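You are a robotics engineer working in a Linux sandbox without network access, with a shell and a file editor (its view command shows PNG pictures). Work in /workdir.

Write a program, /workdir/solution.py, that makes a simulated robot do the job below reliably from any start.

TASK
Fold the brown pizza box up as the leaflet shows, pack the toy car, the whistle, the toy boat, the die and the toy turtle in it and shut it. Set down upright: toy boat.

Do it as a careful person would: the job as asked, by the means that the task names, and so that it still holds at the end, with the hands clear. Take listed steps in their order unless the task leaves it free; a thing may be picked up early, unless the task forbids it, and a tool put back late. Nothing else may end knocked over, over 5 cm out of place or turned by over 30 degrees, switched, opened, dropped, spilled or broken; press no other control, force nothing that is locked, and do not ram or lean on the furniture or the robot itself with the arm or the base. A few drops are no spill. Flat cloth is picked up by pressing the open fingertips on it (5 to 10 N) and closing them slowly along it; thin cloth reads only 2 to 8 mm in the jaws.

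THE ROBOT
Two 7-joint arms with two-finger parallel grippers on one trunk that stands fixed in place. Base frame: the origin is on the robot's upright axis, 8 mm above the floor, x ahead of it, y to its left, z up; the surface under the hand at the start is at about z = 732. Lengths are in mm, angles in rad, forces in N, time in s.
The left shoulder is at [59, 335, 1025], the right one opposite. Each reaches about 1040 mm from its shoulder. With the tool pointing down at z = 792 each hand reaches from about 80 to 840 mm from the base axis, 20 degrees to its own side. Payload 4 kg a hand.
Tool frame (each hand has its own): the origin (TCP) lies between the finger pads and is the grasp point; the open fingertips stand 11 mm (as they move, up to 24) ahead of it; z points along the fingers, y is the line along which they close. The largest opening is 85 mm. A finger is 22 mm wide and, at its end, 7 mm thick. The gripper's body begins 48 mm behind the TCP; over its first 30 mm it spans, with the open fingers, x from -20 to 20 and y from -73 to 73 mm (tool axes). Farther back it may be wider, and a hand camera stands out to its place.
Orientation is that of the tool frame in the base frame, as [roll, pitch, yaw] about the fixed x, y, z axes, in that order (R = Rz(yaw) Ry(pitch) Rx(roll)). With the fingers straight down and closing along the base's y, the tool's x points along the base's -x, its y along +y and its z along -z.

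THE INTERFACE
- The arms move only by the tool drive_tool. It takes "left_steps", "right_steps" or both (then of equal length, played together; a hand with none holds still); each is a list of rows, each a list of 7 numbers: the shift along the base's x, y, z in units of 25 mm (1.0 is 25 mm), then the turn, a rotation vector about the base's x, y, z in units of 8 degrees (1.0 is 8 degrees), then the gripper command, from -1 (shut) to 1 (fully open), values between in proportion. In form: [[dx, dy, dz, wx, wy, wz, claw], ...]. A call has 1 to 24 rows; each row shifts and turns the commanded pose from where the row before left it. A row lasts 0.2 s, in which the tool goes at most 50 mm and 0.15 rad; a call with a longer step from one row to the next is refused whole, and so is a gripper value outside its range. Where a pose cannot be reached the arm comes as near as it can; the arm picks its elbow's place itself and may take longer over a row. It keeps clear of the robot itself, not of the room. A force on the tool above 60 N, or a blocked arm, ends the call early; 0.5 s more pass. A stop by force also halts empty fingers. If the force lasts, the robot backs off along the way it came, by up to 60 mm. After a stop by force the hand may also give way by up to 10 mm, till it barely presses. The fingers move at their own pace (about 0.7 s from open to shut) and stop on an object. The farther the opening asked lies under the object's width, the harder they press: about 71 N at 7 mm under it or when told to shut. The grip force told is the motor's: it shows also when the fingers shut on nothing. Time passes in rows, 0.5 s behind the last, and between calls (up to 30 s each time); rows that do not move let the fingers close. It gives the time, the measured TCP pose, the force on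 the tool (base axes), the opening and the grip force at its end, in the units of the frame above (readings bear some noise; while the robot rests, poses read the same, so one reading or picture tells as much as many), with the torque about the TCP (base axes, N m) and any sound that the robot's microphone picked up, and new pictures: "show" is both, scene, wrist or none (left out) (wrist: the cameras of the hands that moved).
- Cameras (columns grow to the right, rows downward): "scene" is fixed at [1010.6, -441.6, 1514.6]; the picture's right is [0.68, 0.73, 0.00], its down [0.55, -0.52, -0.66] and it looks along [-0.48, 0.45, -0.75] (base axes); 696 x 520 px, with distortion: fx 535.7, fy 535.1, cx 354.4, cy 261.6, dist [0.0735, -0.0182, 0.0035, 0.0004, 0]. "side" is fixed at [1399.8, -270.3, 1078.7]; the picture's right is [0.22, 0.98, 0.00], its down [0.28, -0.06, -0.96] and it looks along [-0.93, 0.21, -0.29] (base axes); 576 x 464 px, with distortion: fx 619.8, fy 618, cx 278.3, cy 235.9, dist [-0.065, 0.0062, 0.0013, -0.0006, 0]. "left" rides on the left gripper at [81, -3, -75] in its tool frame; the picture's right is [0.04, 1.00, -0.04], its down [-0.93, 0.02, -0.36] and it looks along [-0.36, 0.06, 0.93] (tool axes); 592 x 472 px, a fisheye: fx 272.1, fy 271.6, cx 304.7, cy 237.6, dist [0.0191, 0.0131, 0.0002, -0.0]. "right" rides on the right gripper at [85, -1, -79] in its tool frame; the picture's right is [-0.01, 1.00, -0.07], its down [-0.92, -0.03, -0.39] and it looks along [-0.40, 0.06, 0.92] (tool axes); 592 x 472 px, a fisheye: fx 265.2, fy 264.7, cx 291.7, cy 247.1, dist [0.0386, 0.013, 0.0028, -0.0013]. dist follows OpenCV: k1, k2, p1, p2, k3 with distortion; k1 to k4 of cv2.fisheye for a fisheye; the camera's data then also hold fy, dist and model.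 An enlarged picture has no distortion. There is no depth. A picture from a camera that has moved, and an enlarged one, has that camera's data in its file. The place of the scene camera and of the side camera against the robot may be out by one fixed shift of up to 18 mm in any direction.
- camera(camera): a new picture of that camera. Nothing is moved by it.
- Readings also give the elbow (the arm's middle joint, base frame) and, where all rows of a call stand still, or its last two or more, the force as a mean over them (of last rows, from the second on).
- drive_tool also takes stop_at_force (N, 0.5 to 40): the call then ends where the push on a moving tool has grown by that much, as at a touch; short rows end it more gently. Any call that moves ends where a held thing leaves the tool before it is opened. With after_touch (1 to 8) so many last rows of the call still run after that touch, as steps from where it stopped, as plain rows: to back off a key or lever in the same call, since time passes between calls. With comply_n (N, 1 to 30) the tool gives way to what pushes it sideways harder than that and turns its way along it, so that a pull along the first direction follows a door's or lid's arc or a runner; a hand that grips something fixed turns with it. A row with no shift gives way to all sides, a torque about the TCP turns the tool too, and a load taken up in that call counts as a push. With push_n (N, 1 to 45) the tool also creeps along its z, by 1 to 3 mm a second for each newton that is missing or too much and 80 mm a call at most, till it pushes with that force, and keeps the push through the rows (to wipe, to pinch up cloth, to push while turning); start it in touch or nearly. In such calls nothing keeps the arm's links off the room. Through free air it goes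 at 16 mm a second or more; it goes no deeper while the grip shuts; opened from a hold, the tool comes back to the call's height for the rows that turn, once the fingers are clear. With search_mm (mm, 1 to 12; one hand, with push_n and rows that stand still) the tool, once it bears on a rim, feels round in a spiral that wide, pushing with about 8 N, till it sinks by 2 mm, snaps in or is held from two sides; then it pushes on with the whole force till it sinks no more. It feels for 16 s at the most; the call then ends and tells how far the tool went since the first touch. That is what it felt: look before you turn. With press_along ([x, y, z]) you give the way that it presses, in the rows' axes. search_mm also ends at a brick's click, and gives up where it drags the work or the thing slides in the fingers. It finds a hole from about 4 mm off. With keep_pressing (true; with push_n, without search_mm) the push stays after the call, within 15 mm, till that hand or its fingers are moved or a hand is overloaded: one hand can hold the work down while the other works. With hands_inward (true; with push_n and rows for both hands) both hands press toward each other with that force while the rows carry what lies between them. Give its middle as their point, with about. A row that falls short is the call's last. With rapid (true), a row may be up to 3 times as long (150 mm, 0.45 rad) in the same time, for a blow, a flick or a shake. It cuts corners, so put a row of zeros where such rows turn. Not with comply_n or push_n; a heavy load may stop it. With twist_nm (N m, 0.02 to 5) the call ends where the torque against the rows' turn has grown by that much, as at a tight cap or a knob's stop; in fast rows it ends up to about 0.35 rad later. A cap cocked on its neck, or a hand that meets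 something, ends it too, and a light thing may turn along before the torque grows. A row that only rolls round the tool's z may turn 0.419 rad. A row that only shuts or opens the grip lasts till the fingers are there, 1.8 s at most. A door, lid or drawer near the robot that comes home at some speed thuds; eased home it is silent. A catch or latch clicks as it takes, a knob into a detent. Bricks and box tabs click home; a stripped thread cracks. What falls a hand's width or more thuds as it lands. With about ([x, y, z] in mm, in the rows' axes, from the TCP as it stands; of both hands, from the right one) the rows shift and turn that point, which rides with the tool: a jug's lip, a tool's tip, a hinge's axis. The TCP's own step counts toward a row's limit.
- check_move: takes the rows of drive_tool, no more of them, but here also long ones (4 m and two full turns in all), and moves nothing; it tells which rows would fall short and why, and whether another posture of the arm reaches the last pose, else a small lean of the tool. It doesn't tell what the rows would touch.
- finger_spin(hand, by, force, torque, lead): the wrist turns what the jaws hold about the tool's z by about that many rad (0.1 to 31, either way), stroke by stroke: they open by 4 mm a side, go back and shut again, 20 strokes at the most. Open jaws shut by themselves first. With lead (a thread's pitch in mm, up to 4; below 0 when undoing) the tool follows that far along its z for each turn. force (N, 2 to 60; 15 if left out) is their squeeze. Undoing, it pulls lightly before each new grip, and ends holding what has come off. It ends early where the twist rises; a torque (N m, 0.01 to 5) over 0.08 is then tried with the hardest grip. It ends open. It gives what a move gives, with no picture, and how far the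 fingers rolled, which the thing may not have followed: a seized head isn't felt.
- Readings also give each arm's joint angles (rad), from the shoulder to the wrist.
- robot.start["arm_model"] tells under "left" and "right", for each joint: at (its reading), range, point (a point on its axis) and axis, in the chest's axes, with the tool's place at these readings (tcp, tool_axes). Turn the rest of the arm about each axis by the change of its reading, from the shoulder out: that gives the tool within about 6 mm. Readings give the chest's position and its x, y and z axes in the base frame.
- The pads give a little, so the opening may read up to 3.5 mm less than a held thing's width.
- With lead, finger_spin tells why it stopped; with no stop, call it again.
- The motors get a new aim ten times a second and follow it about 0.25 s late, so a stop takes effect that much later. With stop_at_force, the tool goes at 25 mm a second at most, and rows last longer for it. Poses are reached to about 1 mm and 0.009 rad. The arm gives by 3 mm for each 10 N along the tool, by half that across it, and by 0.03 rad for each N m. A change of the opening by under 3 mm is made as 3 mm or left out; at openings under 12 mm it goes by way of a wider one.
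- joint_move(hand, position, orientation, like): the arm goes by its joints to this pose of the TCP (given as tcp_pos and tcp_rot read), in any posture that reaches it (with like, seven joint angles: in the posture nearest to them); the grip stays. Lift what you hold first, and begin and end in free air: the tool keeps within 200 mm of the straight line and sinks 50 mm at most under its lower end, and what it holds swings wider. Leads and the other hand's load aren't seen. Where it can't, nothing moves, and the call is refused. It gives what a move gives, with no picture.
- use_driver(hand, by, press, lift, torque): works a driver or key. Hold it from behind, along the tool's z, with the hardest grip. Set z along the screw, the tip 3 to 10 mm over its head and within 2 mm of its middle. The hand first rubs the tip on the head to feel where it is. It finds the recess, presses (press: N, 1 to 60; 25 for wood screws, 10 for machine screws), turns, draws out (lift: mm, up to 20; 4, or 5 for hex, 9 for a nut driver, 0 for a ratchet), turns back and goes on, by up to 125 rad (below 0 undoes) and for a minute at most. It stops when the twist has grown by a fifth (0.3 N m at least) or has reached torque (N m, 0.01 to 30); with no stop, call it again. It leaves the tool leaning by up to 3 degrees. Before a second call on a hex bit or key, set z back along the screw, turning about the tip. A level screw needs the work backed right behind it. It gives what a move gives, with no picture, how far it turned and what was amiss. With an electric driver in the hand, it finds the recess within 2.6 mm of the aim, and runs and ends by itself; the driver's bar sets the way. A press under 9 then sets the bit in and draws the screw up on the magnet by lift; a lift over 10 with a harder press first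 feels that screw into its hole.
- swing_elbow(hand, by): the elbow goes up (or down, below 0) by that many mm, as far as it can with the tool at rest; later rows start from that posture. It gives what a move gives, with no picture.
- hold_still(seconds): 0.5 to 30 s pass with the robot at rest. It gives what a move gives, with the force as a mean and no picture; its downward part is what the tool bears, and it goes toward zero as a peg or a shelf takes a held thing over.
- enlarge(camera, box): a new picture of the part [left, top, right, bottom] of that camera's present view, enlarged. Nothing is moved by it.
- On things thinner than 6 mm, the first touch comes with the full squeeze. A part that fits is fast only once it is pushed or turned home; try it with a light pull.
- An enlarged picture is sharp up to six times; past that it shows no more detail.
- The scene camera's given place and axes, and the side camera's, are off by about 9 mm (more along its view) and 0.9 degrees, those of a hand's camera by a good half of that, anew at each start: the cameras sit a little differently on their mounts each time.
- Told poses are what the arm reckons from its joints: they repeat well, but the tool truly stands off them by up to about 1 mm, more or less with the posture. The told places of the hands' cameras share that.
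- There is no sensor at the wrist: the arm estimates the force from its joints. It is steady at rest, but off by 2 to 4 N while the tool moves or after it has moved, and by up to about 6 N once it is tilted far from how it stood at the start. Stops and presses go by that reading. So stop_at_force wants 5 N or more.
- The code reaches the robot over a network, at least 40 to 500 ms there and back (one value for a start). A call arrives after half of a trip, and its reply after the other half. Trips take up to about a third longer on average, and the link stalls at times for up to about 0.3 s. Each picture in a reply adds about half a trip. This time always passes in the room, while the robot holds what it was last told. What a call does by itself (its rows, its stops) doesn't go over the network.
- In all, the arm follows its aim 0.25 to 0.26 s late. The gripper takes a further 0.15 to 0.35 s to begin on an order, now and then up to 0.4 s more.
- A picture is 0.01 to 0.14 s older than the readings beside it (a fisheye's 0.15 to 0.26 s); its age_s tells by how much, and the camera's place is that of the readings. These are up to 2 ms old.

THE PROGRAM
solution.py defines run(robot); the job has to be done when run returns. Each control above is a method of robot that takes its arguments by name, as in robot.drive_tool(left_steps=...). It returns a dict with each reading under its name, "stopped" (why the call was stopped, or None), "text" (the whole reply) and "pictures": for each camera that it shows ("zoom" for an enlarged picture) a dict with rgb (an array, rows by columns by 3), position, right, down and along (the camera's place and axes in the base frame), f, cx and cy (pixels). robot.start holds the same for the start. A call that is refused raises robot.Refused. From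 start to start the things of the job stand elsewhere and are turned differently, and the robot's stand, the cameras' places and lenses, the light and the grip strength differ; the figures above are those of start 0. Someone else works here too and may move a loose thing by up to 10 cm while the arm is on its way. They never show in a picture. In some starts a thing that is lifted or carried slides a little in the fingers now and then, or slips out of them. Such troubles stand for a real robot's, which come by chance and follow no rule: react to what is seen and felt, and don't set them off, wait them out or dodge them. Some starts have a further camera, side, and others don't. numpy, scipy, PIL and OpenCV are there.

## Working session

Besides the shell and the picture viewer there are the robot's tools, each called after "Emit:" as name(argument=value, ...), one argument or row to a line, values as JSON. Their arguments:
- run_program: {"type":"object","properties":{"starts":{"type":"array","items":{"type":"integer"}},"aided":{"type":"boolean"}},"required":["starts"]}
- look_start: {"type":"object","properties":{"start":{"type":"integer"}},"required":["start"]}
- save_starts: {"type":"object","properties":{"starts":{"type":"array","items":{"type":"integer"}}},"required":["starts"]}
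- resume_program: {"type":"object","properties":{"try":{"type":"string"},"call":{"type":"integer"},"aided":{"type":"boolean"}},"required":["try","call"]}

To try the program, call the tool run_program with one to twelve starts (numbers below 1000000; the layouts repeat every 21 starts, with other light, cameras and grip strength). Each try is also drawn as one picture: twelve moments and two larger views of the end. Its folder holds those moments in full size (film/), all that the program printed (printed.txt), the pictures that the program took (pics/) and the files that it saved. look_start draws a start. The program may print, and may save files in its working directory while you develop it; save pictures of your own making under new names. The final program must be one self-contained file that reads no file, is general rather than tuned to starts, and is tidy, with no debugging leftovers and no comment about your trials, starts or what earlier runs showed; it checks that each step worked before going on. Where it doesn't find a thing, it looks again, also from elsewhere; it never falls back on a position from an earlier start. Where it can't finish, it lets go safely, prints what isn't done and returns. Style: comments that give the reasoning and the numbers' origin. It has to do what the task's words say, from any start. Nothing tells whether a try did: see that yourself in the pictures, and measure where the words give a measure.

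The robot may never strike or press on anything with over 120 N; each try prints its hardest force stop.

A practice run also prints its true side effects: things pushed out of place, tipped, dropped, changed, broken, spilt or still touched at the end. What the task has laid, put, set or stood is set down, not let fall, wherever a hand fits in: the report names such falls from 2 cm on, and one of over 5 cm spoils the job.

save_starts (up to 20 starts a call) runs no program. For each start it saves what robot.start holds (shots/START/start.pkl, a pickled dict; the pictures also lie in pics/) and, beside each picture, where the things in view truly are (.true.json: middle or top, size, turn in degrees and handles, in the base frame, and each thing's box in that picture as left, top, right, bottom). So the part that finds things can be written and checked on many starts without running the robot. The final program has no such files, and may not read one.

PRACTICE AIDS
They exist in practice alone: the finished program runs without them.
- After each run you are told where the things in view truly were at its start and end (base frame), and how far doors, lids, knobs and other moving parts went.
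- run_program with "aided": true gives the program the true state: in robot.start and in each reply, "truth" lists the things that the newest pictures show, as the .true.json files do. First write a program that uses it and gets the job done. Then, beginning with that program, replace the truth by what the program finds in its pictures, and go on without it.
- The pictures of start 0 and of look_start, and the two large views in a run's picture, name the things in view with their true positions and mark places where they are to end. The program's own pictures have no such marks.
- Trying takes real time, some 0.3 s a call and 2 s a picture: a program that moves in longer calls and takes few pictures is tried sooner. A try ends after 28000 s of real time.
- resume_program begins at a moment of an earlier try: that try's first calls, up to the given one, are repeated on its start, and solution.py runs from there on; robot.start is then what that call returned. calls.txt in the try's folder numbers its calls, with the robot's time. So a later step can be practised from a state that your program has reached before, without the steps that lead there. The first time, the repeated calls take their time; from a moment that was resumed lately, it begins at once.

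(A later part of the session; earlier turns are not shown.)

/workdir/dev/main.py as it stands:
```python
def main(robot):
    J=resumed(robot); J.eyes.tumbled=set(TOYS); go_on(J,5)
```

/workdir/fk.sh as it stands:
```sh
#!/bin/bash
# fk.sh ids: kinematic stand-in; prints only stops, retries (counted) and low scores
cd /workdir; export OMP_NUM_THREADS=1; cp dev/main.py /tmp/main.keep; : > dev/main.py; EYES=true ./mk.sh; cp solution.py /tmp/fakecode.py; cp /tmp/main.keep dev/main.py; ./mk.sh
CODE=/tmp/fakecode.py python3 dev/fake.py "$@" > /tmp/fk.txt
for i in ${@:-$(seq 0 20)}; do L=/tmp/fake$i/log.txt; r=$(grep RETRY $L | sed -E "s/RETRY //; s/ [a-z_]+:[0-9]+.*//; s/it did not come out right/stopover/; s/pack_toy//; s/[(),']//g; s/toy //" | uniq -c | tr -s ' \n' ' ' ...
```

```bash
cd /workdir; cat dev/debug.py
```

```text
# ======================= DEV ONLY =======================
import builtins, sys, pickle, traceback, time
np.set_printoptions(precision=1, suppress=True, linewidth=200)
def log(*a):
    with open('log.txt','a') as f: builtins.print(*a,file=f)
TRUE={'front wall':'front','wall top':'rim','inner wall':'inner','back wall':'back','lid':'lid','lid flap':'flap'}
for _w,_s in (('right',1),('left',-1)):
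    for _n in ('side','front ear','back ear','lid wing'): TRUE[_w+' '+_n]=(_n.replace('lid ',''),_s)
def short(k): return k[:2] if isinstance(k,str) else ''.join(w[0] for w in k[0].split())+'+-'[k[1]<0]
def truth(r):
    t=r.get('truth') or []
    if isinstance(t,dict): t=t['things']
    return {x['name'].replace('brown pizza box ',''):x for x in t}
def angles(r):
    T=truth(r); b=T.get('brown pizza box')
    return (f"box{[round(v) for v in b['centre']]} {b['yaw']:.0f} t{b['tilt']} " if b else '')+' '.join(f"{short(k)}={T[n]['now']:.0f}" for n,k in TRUE.items() if n in T and abs(T[n]['now'])>0.6)
def caller():
    f=sys._getframe(2)
    names=[]
    while f:
        if isinstance(f.f_locals.get('self'),Job) and f.f_code.co_name!='fold' and not f.f_code.co_name.startswith(('start','<','repeat','approach','done')): names.append(f.f_code.co_name)
        f=f.f_back
    return '<'.join(names[:2])
_take=Arms.take
def take(s,reply):
    _take(s,reply)
    extra=[l for l in reply['text'].split('\n') if l and not l.startswith(('left_','right_','chest','clock','left joints','right joints','truth','stops so far','hardest press'))]
    if extra: log('   !',' | '.join(extra)[:260])
Arms.take=take
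_play=Arms.play
def play(s,hand,rows,*a,**k):
    try: return _play(s,hand,rows,*a,**k)
    finally:
        B=JOB.eyes.box
        if B is not None: log(f"  [{s.robot.n}] {caller()}",hand[0],B.local(s.tip(hand)),'err',(s.tip(hand)-s.pose(hand)[0])@B.axes,'F',s.force(hand)@B.axes,'oF',(s.force(OTHER[hand])@B.axes).round(),'g',s.opening(hand),s.joints(hand) if s.robot.fake else angles(s.reading))
        if any(n in caller() for n in SNAP): zoom(JOB.eyes)
Arms.play=play
_prepare=Arms.prepare
def parts(s,hand,q,rows,things):
    ch=s.chains[hand]; oth=s.balls(OTHER[hand]); W={}
    def put(n,v,i):
        if v<W.get(n,(20,))[0]: W[n]=(round(v),i)
    for i,(p,R,g) in enumerate(rows):
        if q is None:
            re_=np.linalg.norm(p-WRIST*R[:,2]-ch.shoulder); b=p+HAND_BALLS[:,:3]@R.T
            put('far',735-re_,i); put('near',re_-243,i); d=s.leaflet.distance(b)-HAND_BALLS[:,3]; put('leaf%d'%d.argmin(),d.min(),i)
            if things: put('fing',2.5*things.distance(p+finger_points(g)@R.T).min(),i); d=things.distance(b)-HAND_BALLS[:,3]; d[:2]=99; put('ball%d'%d.argmin(),2.5*d.min(),i)
        else:
            q,m=ch.step(q,p,R); b=ch.balls(q); j=np.minimum(q-ch.limits[:,0],ch.limits[:,1]-q).argmin()+1; put('j%d'%j,m,i)
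            if m<-30: break
            d=np.linalg.norm(b[:,None]-oth,axis=2)-RADII-RADII[:,None]; put('oth%d/%d'%np.unravel_index(d.argmin(),d.shape),d.min(),i)
            d=s.leaflet.distance(b)-RADII; put('leaf%d'%d.argmin(),d.min(),i); put('elb',(b[-1,2]-1050)/4,i)
    return min([v[0] for v in W.values()]+[20]),' '.join(f'{n}={v[0]}@{v[1]}' for n,v in sorted(W.items(),key=lambda x:x[1])[:3])+f' /{len(rows)}'
def why(s,hand,routes,things,touching=True,carrying=False):
    ch=s.chains[hand]; q=s.joints(hand); sw=[[]]+list(filter(None,(ch.swing(q,j) for j in (0,.4,-.4,.8,-.8)))); out=[]
    for i,legs in enumerate(routes):
        first,*rest=itertools.chain(*legs); work=rows_along(first,[first]+rest,60 if touching else 15,.25); m,t=parts(s,hand,None,work,None if touching else things)
        if m<-20: out.append((m,f'why {i} work {t}')); continue
        best=(-999,'')
        for rows,_,_ in s.travels(hand,first,things,carrying):
            m2,t2=parts(s,hand,None,rows,things); m3,t3=max(parts(s,hand,([q]+w)[-1],rows+work,None) for w in sw)
            out.append((min(m,m2,m3)-(100 if 'j7=-' in t3 else 0)+m3/1000,f'why {i} work {t} travel {t2} arm {t3}'))
    for m,t in sorted(out,reverse=True)[:2]: log('      ',t)
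def prepare(s,hand,routes,*a,**k):
    t=time.process_time(); routes,copy=itertools.tee(routes)
    try: r=_prepare(s,hand,routes,*a,**k)
    except Failed as e:
        log('   plan FAILED',caller(),hand,e)
        if 'clear way' in str(e): why(s,hand,list(copy),*a,**k)
        raise
    log('   plan',caller(),hand,'score %.0f rank %d rows %d swing %d'%s.score,'cpu %.1f'%(time.process_time()-t)); return r
Arms.prepare=prepare
class Counted:
    def __init__(s,r): s.r=r; s.n=0; s.start=r.start; s.Refused=r.Refused; s.fake=type(r).__name__=='Fake'
    def __getattr__(s,name):
        f=getattr(s.r,name)
        def g(**k): s.n+=1; return f(**k)
        return g
def zoom(E): return E.close_up(E.box(0,60,30),290)
def trace(e): return ' > '.join(f'{f.name}:{f.lineno}' for f in traceback.extract_tb(e.__traceback__) if f.name not in('prepare','start','play','repeat'))
SEED=0; FIRST=0; SEEN={}; PICS={}
_picture=Eyes.picture
def picture(s,camera,reply=None):
    reply=reply or s.robot.camera(camera=camera); SEEN.update(truth(reply)); p=dict(*reply['pictures'].values()); p['png']=cv2.imencode('.png',p.pop('rgb'))[1]; PICS[camera]=p
    return _picture(s,camera,reply)
Eyes.picture=picture
def watched(name,tag,report):
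    f=getattr(Eyes,name)
    def g(s,*a):
        SEEN.clear(); PICS.clear(); before=s.box and dict(origin=s.box.origin.copy(),yaw=s.box.yaw,folds=dict(s.box.folds),toys={n:(t.foot,t.yaw,t.roll) for n,t in s.toys.items()},mounts=dict(s.mounts),foot=s.leaflet_foot); r='FAILED'; t=time.process_time()
        try: r=f(s,*a); return r
        finally:
            if PICS: pickle.dump(dict(tag=tag,args=[list(x) if x is TOYS else x for x in a],pics=PICS,truth=SEEN,reading={k:v for k,v in s.arms.reading.items() if k not in('pictures','truth')},**(before or {})),open(f'look{s.robot.n:03d}.pkl','wb'))
            log(tag.upper(),s.robot.n,'%.0fs'%s.arms.reading['clock'],'cpu%.0f'%(time.process_time()-t),report(s,r,*a) if s.box else '', r if isinstance(r,str) else '')
            if s.calibrated: save_state()
    setattr(Eyes,name,g)
def box_report(s,r,expect=()):
    B=s.box; o=f"{B.origin} {wrapped(B.yaw):.1f} ag{np.round(np.array(getattr(s,'scores',0))*100)}"; b=SEEN.get('brown pizza box'); T={k:SEEN[n]['now'] for n,k in TRUE.items() if n in SEEN}
    if b: o+=f" err{(B.origin-b['centre'])[:2]} {wrapped(B.yaw-b['yaw']):.1f}"
    if isinstance(expect,(dict,tuple)): o+=''.join(f" {short(k)}={B.folds[k]:.0f}"+(f"/{T[k]:.0f}" if k in T else '') for k in PANELS if k in expect or k=='back' and B.folds[k])
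    return o
def toy_report(s,r,names=TOYS):
    o=''
    for n in names:
        if n in s.toys:
            t=s.toys[n]; o+=f" {n[-4:]}{t.foot[:2].round()} {t.yaw:.0f}"+(f" r{t.roll}" if t.roll else ""); m=90 if n=='die' else 180
            if n in SEEN: o+=f" err{(t.foot-SEEN[n]['centre'])[:2].round()} {(t.yaw-SEEN[n]['yaw']+m/2)%m-m/2:.0f} t{SEEN[n]['tilt']}"
    return o+(f' s{s.scores:.2f}' if np.ndim(s.scores)==0 else '')+(f' MISSING {r}' if r else '')
for _n,_t,_r in (('first_look','first',box_report),('keep_view','view',box_report),('calibrate','cal',lambda s,r,*a:box_report(s,r,0)+toy_report(s,0)),('look','look',box_report),('find_toys','toys',toy_report)): watched(_n,_t,_r)
class TrueEyes(Eyes):
    """for the kinematic stand-in only"""
    def first_look(s):
        T=truth(s.robot.start); b=T['brown pizza box']; s.box=Box([*b['centre'][:2],b['foot_top_z'][0]],b['yaw'])
        key=min(LAYOUTS,key=lambda k:np.hypot(k[0]-b['centre'][0],k[1]-b['centre'][1])); L=dict(LAYOUTS[key]); L.update(T)
        l=L['box leaflet']; s.leaflet_foot=vec(*l['centre'][:2],s.box.origin[2])-98.5*turn(Z,l['yaw'])[:,1]; s.leaflet=leaflet_block(s.leaflet_foot,l['yaw'])
        for n in TOYS: s.toys[n]=Toy(n,vec(*L[n]['centre'][:2],s.box.origin[2]),L[n]['yaw'])
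        s.arms.leaflet=Blocks([s.leaflet])
        if SEED:
            g=np.random.default_rng(SEED)
            if SEED>=1000:
                dy=np.clip(s.box.origin[1]+g.uniform(-40,40),-185,40)-s.box.origin[1]
                s.box=Box(vec(np.clip(s.box.origin[0]+g.uniform(-40,40),490,650),s.box.origin[1]+dy,s.box.origin[2]),np.sign(s.box.yaw)*np.clip(abs(s.box.yaw)+g.uniform(-20,20),55,137))
                s.leaflet_foot=s.leaflet_foot+dy*Y; s.leaflet=leaflet_block(s.leaflet_foot,l['yaw']); s.arms.leaflet=Blocks([s.leaflet])
                for t in s.toys.values(): t.foot=t.foot+dy*Y
                log('BOX',s.box.origin,s.box.yaw,s.leaflet_foot)
            B=Blocks(s.box.blocks()+[s.leaflet])
            for n in TOYS:
                for _ in range(200):
                    f=s.toys[n].foot+g.uniform(0,100)*towards(X,Y,g.uniform(0,360))
                    if B.distance(f[None])[0]>30 and 290<f[0]<940 and f[1]<s.leaflet_foot[1]-10 and min(np.linalg.norm(f-t.foot) for m,t in s.toys.items() if m!=n)>55: s.toys[n]=Toy(n,f,g.uniform(0,360),90*(n=='toy boat' and 500<=SEED<1000)); break
            log('TOYS',{n:(t.foot[:2],round(t.yaw)) for n,t in s.toys.items()})
    def keep_view(s,hand): pass
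    def check_leaflet(s): pass
    def calibrate(s,table=None): s.calibrated=bool(table)
    def look(s,expect={}): s.box.folds.update(expect)
    def find_toys(s,names): return [n for n in names if n not in s.toys or s.box.folds["lid"]]
    def pictures(s,*a): globals()['funnel_on_top']=lambda *a:True
def save_state():
    E=JOB.eyes; d={k:v for k,v in vars(E).items() if k not in('robot','arms','box','toys','views','last','overview')}; W=E.overview['scene']
    pickle.dump(dict(eyes=d,scene=({k:v for k,v in W.data.items() if k!='rgb'},W.robot.shape),box=(E.box.origin,E.box.yaw,E.box.folds),toys={n:(t.foot,t.yaw,t.roll) for n,t in E.toys.items()},told=JOB.arms.told,model=MODEL,holds=JOB.holds,place=JOB.place and JOB.place.origin,clicks=JOB.arms.clicks),open(f'state{JOB.arms.robot.n:03d}.pkl','wb'))
SNAP=()
_init=Job.__init__
def init(s,robot):
    global JOB; JOB=s; _init(s,robot)
Job.__init__=init
def resumed(robot):
    st=pickle.loads(STATE); robot.start['arm_model']=st['model']; robot.n=STATE_N
    global MODEL; MODEL=st['model']
    J=Job(robot); vars(J.eyes).update(st['eyes']); J.eyes.box=Box(*st['box']); J.eyes.toys={n:Toy(n,*v) for n,v in st['toys'].items()}
    J.eyes.overview['scene']=Picture('scene',dict(st['scene'][0],rgb=np.zeros((*st['scene'][1],3),np.uint8)),J.arms,J.eyes.mounts); J.holds=st['holds']; J.arms.clicks=st['clicks']
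    if st['place'] is not None: J.place=Box(st['place'],90)
    J.arms.told=st['told']; J.arms.leaflet=Blocks([J.eyes.leaflet]); return J
main=_run=run
def go_on(J,first):
    global FIRST,Job; FIRST=first; cls=Job; cls.__new__=lambda *a:J; cls.__init__=lambda *a:None; _run(J.arms.robot)
def run(robot):
    global MODEL; MODEL=robot.start.get('arm_model'); robot=Counted(robot)
    try: main(robot)
    except Failed as e:
        if robot.fake: raise
        log('STUCK',e,' > '.join(f'{f.name}:{f.lineno}' for f in traceback.extract_tb(e.__traceback__))); zoom(JOB.eyes)
def stepwise():
    _f=Arms.follow
    def follow(s,hand,way,step=40,**how):
        r=False
        for p in way: r=_f(s,hand,[p],step,**how)
        return r
    Arms.follow=follow
```

```bash
cd /workdir; cat dev/src/a_head.py; sed -n 1,140p dev/src/e_job.py
```

```text
"""Fold the pizza box as its leaflet shows, pack five toys in it and shut it.

The order is the leaflet's: sides, ears, front wall, inner wall, back wall, wings and
flap, then the toys, then the lid. One hand always holds the light box while the other
folds. Card springs back by nearly half, so each crease is bent well past square.

The box is followed by fitting a jointed model of it to the edges in the pictures. That
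gives its place before each step and the angles of its creases after it.

Lengths are in mm and angles in degrees, but for the joints' (rad).
"""
import contextlib
import itertools
import re

import cv2
import numpy as np
from scipy.spatial.transform import Rotation

X, Y, Z = np.eye(3)
HANDS = ('left', 'right')
OTHER = {'left': 'right', 'right': 'left'}


class Failed(Exception):
    """A step did not work, or cannot be done safely."""


class NoWay(Failed):
    """An arm has no clear way to where it is wanted."""


def vec(*numbers):
    return np.array(numbers, float)


def unit(v):
    return v / np.linalg.norm(v)


def cos_sin(degrees):
    return np.cos(np.radians(degrees)), np.sin(np.radians(degrees))


def turn(axis, degrees):
    """The matrix that turns about an axis."""
    return Rotation.from_rotvec(unit(axis) * np.radians(degrees)).as_matrix()


def towards(start, end, degrees):
    """The direction that lies so many degrees from one unit vector to a second, square one."""
    c, s = cos_sin(degrees)
    return c * start + s * end


def heading(way):
    return np.degrees(np.arctan2(way[1], way[0]))


def wrapped(degrees):
    return (degrees + 180) % 360 - 180


class Blocks:
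    """Cuboids to keep clear of, each given as (middle, axes in columns, half sizes)."""

    def __init__(self, blocks):
        self.middles, self.axes, self.halves = (np.array(part, float) for part in zip(*blocks))

    def local(self, points):
        return (points - self.middles[:, None]) @ self.axes

    def distance(self, points):
        outside = np.maximum(0, abs(self.local(points)) - self.halves[:, None])
        return np.linalg.norm(outside, axis=2).min(axis=0)

    def hide(self, points, eye):
        """For each flat block and each point, whether the block lies between point and eye."""
        start, end = self.local(points), self.local(eye[None])
        part = start[..., 2:] / (start - end)[..., 2:]
        return (abs(part[..., 0] - 0.5) < 0.5) & (
            abs(start + part * (end - start)) < self.halves[:, None]).all(axis=2)


# ---------------------------------------------------------------------------------------
# The job. A step writes its route as a function of what is free to choose (mostly how the
# hand leans), and the arm model picks from the choices.

FINGER = 11   # half a finger's width: its narrow faces lie so far from the tool's axis

# The creases' angles once the front wall is locked.
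LOCKED = {'front': 90, 'rim': 83, 'inner': 97} | dict.fromkeys(
    itertools.product(('side', 'front ear', 'back ear'), (1, -1)), 89.5)


class Job:
    def __init__(self, robot):
        self.arms = Arms(robot)
        self.eyes = Eyes(robot, self.arms)
        self.holds = {}   # for a hand that holds something: how, and the pose in which it took hold
        self.place = None   # where the box stands for the work on its lid
        self.pressed_home = False
        self.troubles, self.again = (Failed, robot.Refused), False

    @property
    def box(self):
        return self.eyes.box

    def own_side(self, hand):
        """The sign of the box's x on this hand's side, and the way out there."""
        side = 1 if (self.box.x[1] > 0) == (hand == 'left') else -1
        return side, side * self.box.x

    def near(self):
        """The way along the box that leads towards the robot."""
        return -self.box.y * np.sign(self.box.y[0])

    def things(self, but=None):
        """What a hand keeps clear of. The table counts as 6 mm lower and the box's base not at
        all, since the fingers have to come near them."""
        table = self.box(0, 0, -56), np.eye(3), vec(2000, 2000, 50)
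        toys = [toy.block() for name, toy in self.eyes.toys.items() if name != but]
        return Blocks([table] + self.box.blocks()[1:] + toys)

    def start(self, hand, route, *choices, crowded=False):
        """Go to the start of the best route among all combinations of the choices. Crowded means
        that the left arm will come over the box's middle while this one stays."""
        routes = itertools.starmap(route, itertools.product(*choices))
        self.arms.left_needs = self.box.origin[1] - 180 if crowded else None
        return self.arms.prepare(hand, routes, self.things())

    def approach(self, go, *how, **more):
        """Go to a box that no hand holds, and go anew if it has been moved meanwhile."""
        for _ in range(4):
            was, legs = self.box, go(*how, **more)
            self.eyes.look()
            if was.shift_to(self.box) < 5:
                return legs
        raise Failed('the box does not stay where it is')

    def hover(self, hand, tip, cameras):
        """Wait at a place with the fingers shut and down, or leaned as far as the reach wants."""
        home = unit((self.arms.chains[hand].shoulder - tip) * (1, 1, 0))
        self.start(hand, lambda lean, camera: [[(tip, leaned(upright(camera), home, lean), 0)]],
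                   (0, 12, 24, 36, 48), cameras)

    def stand_aside(self, hand):
        side, out = self.own_side(hand)
        self.hover(hand, self.box(side * 165, 0, 130) + 40 * self.near(), [out])

    def park(self, hand, farther=0):
        """Leave the table to the other hand. The left one waits above the leaflet's top."""
        if hand == 'left':
            self.hover(hand, vec(400, self.box.origin[1] + 360 + farther, self.box.origin[2] + 320), [Y, X])
        else:
            self.hover(hand, vec(450, self.box.origin[1] - 330, self.box.origin[2] + 250), [-Y, X])
        self.arms.unwind(hand)

    def draw_back(self, hand, opening=None):
        """Open the fingers if asked, then draw them straight back, or as straight as the reach allows."""
        if opening:
            self.arms.grip(hand, opening)
        tcp, axes, _ = self.arms.told[hand]
        wrist = tcp - (WRIST + 70) * axes[:, 2] - self.arms.chains[hand].shoulder
        self.arms.shift(hand, -70 * axes[:, 2] - unit(wrist) * max(0, np.linalg.norm(wrist) - 728), step=20)

    def let_go(self, hand):
        """End a hold. A press is undone the way it was made, or the pads drag the box along. What
        has been lifted is first set down, as level and as low as it was taken."""
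        if hand not in self.holds:
            return
        (how, taken), (tip, axes, opening) = self.holds.pop(hand), self.arms.pose(hand)
        if 'press' in how:
            self.arms.follow(hand, [taken, shifted(taken, 5 * Z)], step=12)
            return self.draw_back(hand)
        if tip[2] > taken[0][2] + 3 and self.arms.opening(hand) > 1:
            level = turn(Z, tilt_and_yaw(axes)[1] - tilt_and_yaw(taken[1])[1]) @ taken[1]
            self.arms.follow(hand, [(vec(*tip[:2], taken[0][2]), level, opening)], 5, carrying=True, stop_at_force=12)
        self.draw_back(hand, self.arms.opening(hand) + 12)

    def pinch(self, hand, thinnest, thickest, what, pose=None):
        """Shut the fingers and see that something of the right thickness is between them. The pose
        is where they are to end on a thick thing."""
        self.arms.follow(hand, [pose or opened(self.arms.pose(hand), 0)] * 2, carrying=True)
        if not thinnest < self.arms.opening(hand) < thickest:
            raise Failed(f'the {hand} hand did not get hold of {what}')

    def clear_hands(self):
        """Get both hands out of whatever they were at, the one that holds the box last. If an arm
        has met something, that may have been the leaflet."""
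        arms = self.arms
        if not arms.leaflet:
            return
        for hand in sorted(HANDS, key=lambda either: either in self.holds):
            if hand in self.holds:
                self.let_go(hand)
            elif self.things().distance(arms.tip(hand)[None])[0] < 45:
                pinching = arms.opening(hand) > arms.pose(hand)[2] + 1
                self.draw_back(hand, min(85, arms.opening(hand) + 16) if pinching else None)
        for hand in sorted(HANDS, key=lambda either: -arms.tip(either)[2]):
            try:
                self.park(hand)
            except NoWay:   # it stands too near something for any way to count as clear
                arms.shift(hand, 30 * Z + 60 * unit(arms.chains[hand].shoulder - arms.tip(hand)), stop_at_force=15)
                self.park(hand)
        if arms.knocked:
            self.eyes.check_leaflet()
            arms.knocked = False

    def repeat(self, done, step, *how):
        """Do a step till it is seen to be done. After a miss the hands get out of the way, which
        also gives a second look from elsewhere before the step is tried again."""
        for self.again in [False] + 5 * [True]:
            try:
                if self.again:
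                    self.clear_hands()
                    if done():
                        return
                step(*how)
                if done():
                    return
                raise Failed('it did not come out right')
            except self.troubles as trouble:
                why = str(trouble)
```

```bash
cd /workdir; grep -n "def " dev/src/e_job.py | tr -s ' ' | cut -c1-70 | paste -sd' ' | cut -c1-5000; time ./fk.sh
```

```text
13: def __init__(self, robot): 22: def box(self): 25: def own_side(self, hand): 30: def near(self): 34: def things(self, but=None): 41: def start(self, hand, route, *choices, crowded=False): 48: def approach(self, go, *how, **more): 57: def hover(self, hand, tip, cameras): 63: def stand_aside(self, hand): 67: def park(self, hand, farther=0): 75: def draw_back(self, hand, opening=None): 83: def let_go(self, hand): 97: def pinch(self, hand, thinnest, thickest, what, pose=None): 104: def clear_hands(self): 126: def repeat(self, done, step, *how): 144: def fold(self, name, usual, least, step, *how): 149: def done(): 157: def survey(self): 183: def look_down(self, x=0): 187: def missing(self, names): 199: def find_toy(self, name): 203: def find_work(self): 211: def press_base(self, hand, how): 225: def route(lean): 242: def hold_side(self, hand, y, then): 249: def route(lean): 261: def carried(self, pose, origin, yaw, pitch=0, pivot=0): 269: def places_beside(self, hand, box): 284: def make_room(self): 298: def slid(move, part=1): 301: def cost(move): 322: def fold_side(self, hand, top): 337: def route(y): 338: def on_edge(x_first, z_first, x_second, z_second): 345: def on_face(fold, opening=gap): 365: def fold_ear(self, hand, end, top): 373: def route(camera, lean): 376: def on_ear(fold): 391: def square_side(self, hand): 396: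 def route(lean): 404: def fold_sides(self): 408: def fold_ears(self): 419: def roll_front(self): 435: def on_inner(fold, reach=26): 441: def finger_at(y, z, opening=0, lean=0): 453: def from_flat(skew): 457: def ramp(x, y, z): 471: def from_half_rolled(lean): 506: def front_stands(self): 519: def fold_front(self): 524: def lid_is_flat(self): 528: def along_lid(self, rise): 531: def under_lid(self, hand, rise, lean, camera, reach=130, opening= 541: def lifting_legs(self, hand, lean, camera, first, reach=160): 549: def hold_front(self, hand, x=50, leans=(25, 15, 35)): 551: def route(lean, camera): 563: def settle(self, hand): 569: def work_place(self): 576: def cost(place): 584: def turn_round(self): 594: def route(lean, first_pitch, swerve): 599: def at(part, lift): 617: def stand_box(self, yaw=90): 626: def fold_flap(self, hand): 640: def route(lean, lowest, camera): 641: def on_flap(rise, fold, opening=0): 670: def twist_wing(self, hand): 677: def route(lean, lowest, camera): 678: def on_wing(rise, fold, opening=0): 699: def pinch_wing(self, hand): 706: def route(last_lean, camera): 707: def fork(rise, fold): 728: def square_wing(self, hand): 731: def fold_lid(self): 740: def grasps(self, hand, toy): 753: def awkward(lean, skew, across, sideways, indirect, _): 773: def places(self, toy): 790: def stopovers(self, toy): 800: def goals(self, toy): 809: def settings(self, hand, toy, grip, places): 819: def uncovering(self, name): 829: def drag_clear(self, hand, toy): 838: def route(lean, way, camera, aside): 849: def take_toy(self, name): 876: def pack_toy(self, name): 883: def carry(places): 900: def lies_right(self, toy): 908: def unpacked(self, names): 913: def pack(self, name): 916: def pack_or_put_off(self, name): 923: def finish_packing(self): 932: def back_up(self,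 hand): 936: def route(lean, camera): 945: def tuck_lid(self): 966: def on_lid(x, slope, reach, above=1.5): 970: def route(lean, camera): 971: def spanning(slope, span): 975: def astride(slope, flap, opening=None): 980: def pressing(slope, opening): 996: def catches(way, step): 1013: def press_lid(self): 1020: def leave_lid(self): 1029: def is_shut(self): 1040: def shut(self): 1044:def run(robot):

0 472s 192 calls cpu 3 TypeError("'NoneType' object is not iterable") pack_or_put_off:2038 > pack:2033 > repeat:1255 > <lambda>:2033 > unpacked:2030 > lies_right:2025 > funnel_on_top:870 | 
1 457s 189 calls cpu 3 TypeError("'NoneType' object is not iterable") pack_or_put_off:2038 > pack:2033 > repeat:1255 > <lambda>:2033 > unpacked:2030 > lies_right:2025 > funnel_on_top:870 | 
2 460s 193 calls cpu 3 TypeError("'NoneType' object is not iterable") pack_or_put_off:2038 > pack:2033 > repeat:1255 > <lambda>:2033 > unpacked:2030 > lies_right:2025 > funnel_on_top:870 | 
3 478s 192 calls cpu 3 TypeError("'NoneType' object is not iterable") pack_or_put_off:2038 > pack:2033 > repeat:1255 > <lambda>:2033 > unpacked:2030 > lies_right:2025 > funnel_on_top:870 | 
4 447s 187 calls cpu 2 TypeError("'NoneType' object is not iterable") pack_or_put_off:2038 > pack:2033 > repeat:1255 > <lambda>:2033 > unpacked:2030 > lies_right:2025 > funnel_on_top:870 | 
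5 471s 194 calls cpu 3 TypeError("'NoneType' object is not iterable") pack_or_put_off:2038 > pack:2033 > repeat:1255 > <lambda>:2033 > unpacked:2030 > lies_right:2025 > funnel_on_top:870 | pinch_wing<
6 463s 192 calls cpu 3 TypeError("'NoneType' object is not iterable") pack_or_put_off:2038 > pack:2033 > repeat:1255 > <lambda>:2033 > unpacked:2030 > lies_right:2025 > funnel_on_top:870 | 
7 470s 198 calls cpu 3 TypeError("'NoneType' object is not iterable") pack_or_put_off:2038 > pack:2033 > repeat:1255 > <lambda>:2033 > unpacked:2030 > lies_right:2025 > funnel_on_top:870 | 
8 468s 198 calls cpu 3 TypeError("'NoneType' object is not iterable") pack_or_put_off:2038 > pack:2033 > repeat:1255 > <lambda>:2033 > unpacked:2030 > lies_right:2025 > funnel_on_top:870 | 
9 454s 188 calls cpu 4 TypeError("'NoneType' object is not iterable") pack_or_put_off:2038 > pack:2033 > repeat:1255 > <lambda>:2033 > unpacked:2030 > lies_right:2025 > funnel_on_top:870 | take_toy<pa
10 480s 201 calls cpu 3 TypeError("'NoneType' object is not iterable") pack_or_put_off:2038 > pack:2033 > repeat:1255 > <lambda>:2033 > unpacked:2030 > lies_right:2025 > funnel_on_top:870 | pinch_wing
11 476s 204 calls cpu 4 TypeError("'NoneType' object is not iterable") pack_or_put_off:2038 > pack:2033 > repeat:1255 > <lambda>:2033 > unpacked:2030 > lies_right:2025 > funnel_on_top:870 | 
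12 475s 203 calls cpu 4 TypeError("'NoneType' object is not iterable") pack_or_put_off:2038 > pack:2033 > repeat:1255 > <lambda>:2033 > unpacked:2030 > lies_right:2025 > funnel_on_top:870 | 
13 469s 191 calls cpu 4 TypeError("'NoneType' object is not iterable") pack_or_put_off:2038 > pack:2033 > repeat:1255 > <lambda>:2033 > unpacked:2030 > lies_right:2025 > funnel_on_top:870 | take_toy<p
14 477s 195 calls cpu 4 TypeError("'NoneType' object is not iterable") pack_or_put_off:2038 > pack:2033 > repeat:1255 > <lambda>:2033 > unpacked:2030 > lies_right:2025 > funnel_on_top:870 | carry<pack
15 453s 192 calls cpu 3 TypeError("'NoneType' object is not iterable") pack_or_put_off:2038 > pack:2033 > repeat:1255 > <lambda>:2033 > unpacked:2030 > lies_right:2025 > funnel_on_top:870 | 
16 514s 216 calls cpu 3 TypeError("'NoneType' object is not iterable") pack_or_put_off:2038 > pack:2033 > repeat:1255 > <lambda>:2033 > unpacked:2030 > lies_right:2025 > funnel_on_top:870 | 
17 460s 192 calls cpu 3 TypeError("'NoneType' object is not iterable") pack_or_put_off:2038 > pack:2033 > repeat:1255 > <lambda>:2033 > unpacked:2030 > lies_right:2025 > funnel_on_top:870 | 
18 488s 202 calls cpu 3 TypeError("'NoneType' object is not iterable") pack_or_put_off:2038 > pack:2033 > repeat:1255 > <lambda>:2033 > unpacked:2030 > lies_right:2025 > funnel_on_top:870 | fold_flap<
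19 522s 225 calls cpu 3 TypeError("'NoneType' object is not iterable") pack_or_put_off:2038 > pack:2033 > repeat:1255 > <lambda>:2033 > unpacked:2030 > lies_right:2025 > funnel_on_top:870 | 
20 515s 220 calls cpu 3 TypeError("'NoneType' object is not iterable") pack_or_put_off:2038 > pack:2033 > repeat:1255 > <lambda>:2033 > unpacked:2030 > lies_right:2025 > funnel_on_top:870 | 
real	0m53.676s
user	1m41.345s
sys	0m0.365s
```

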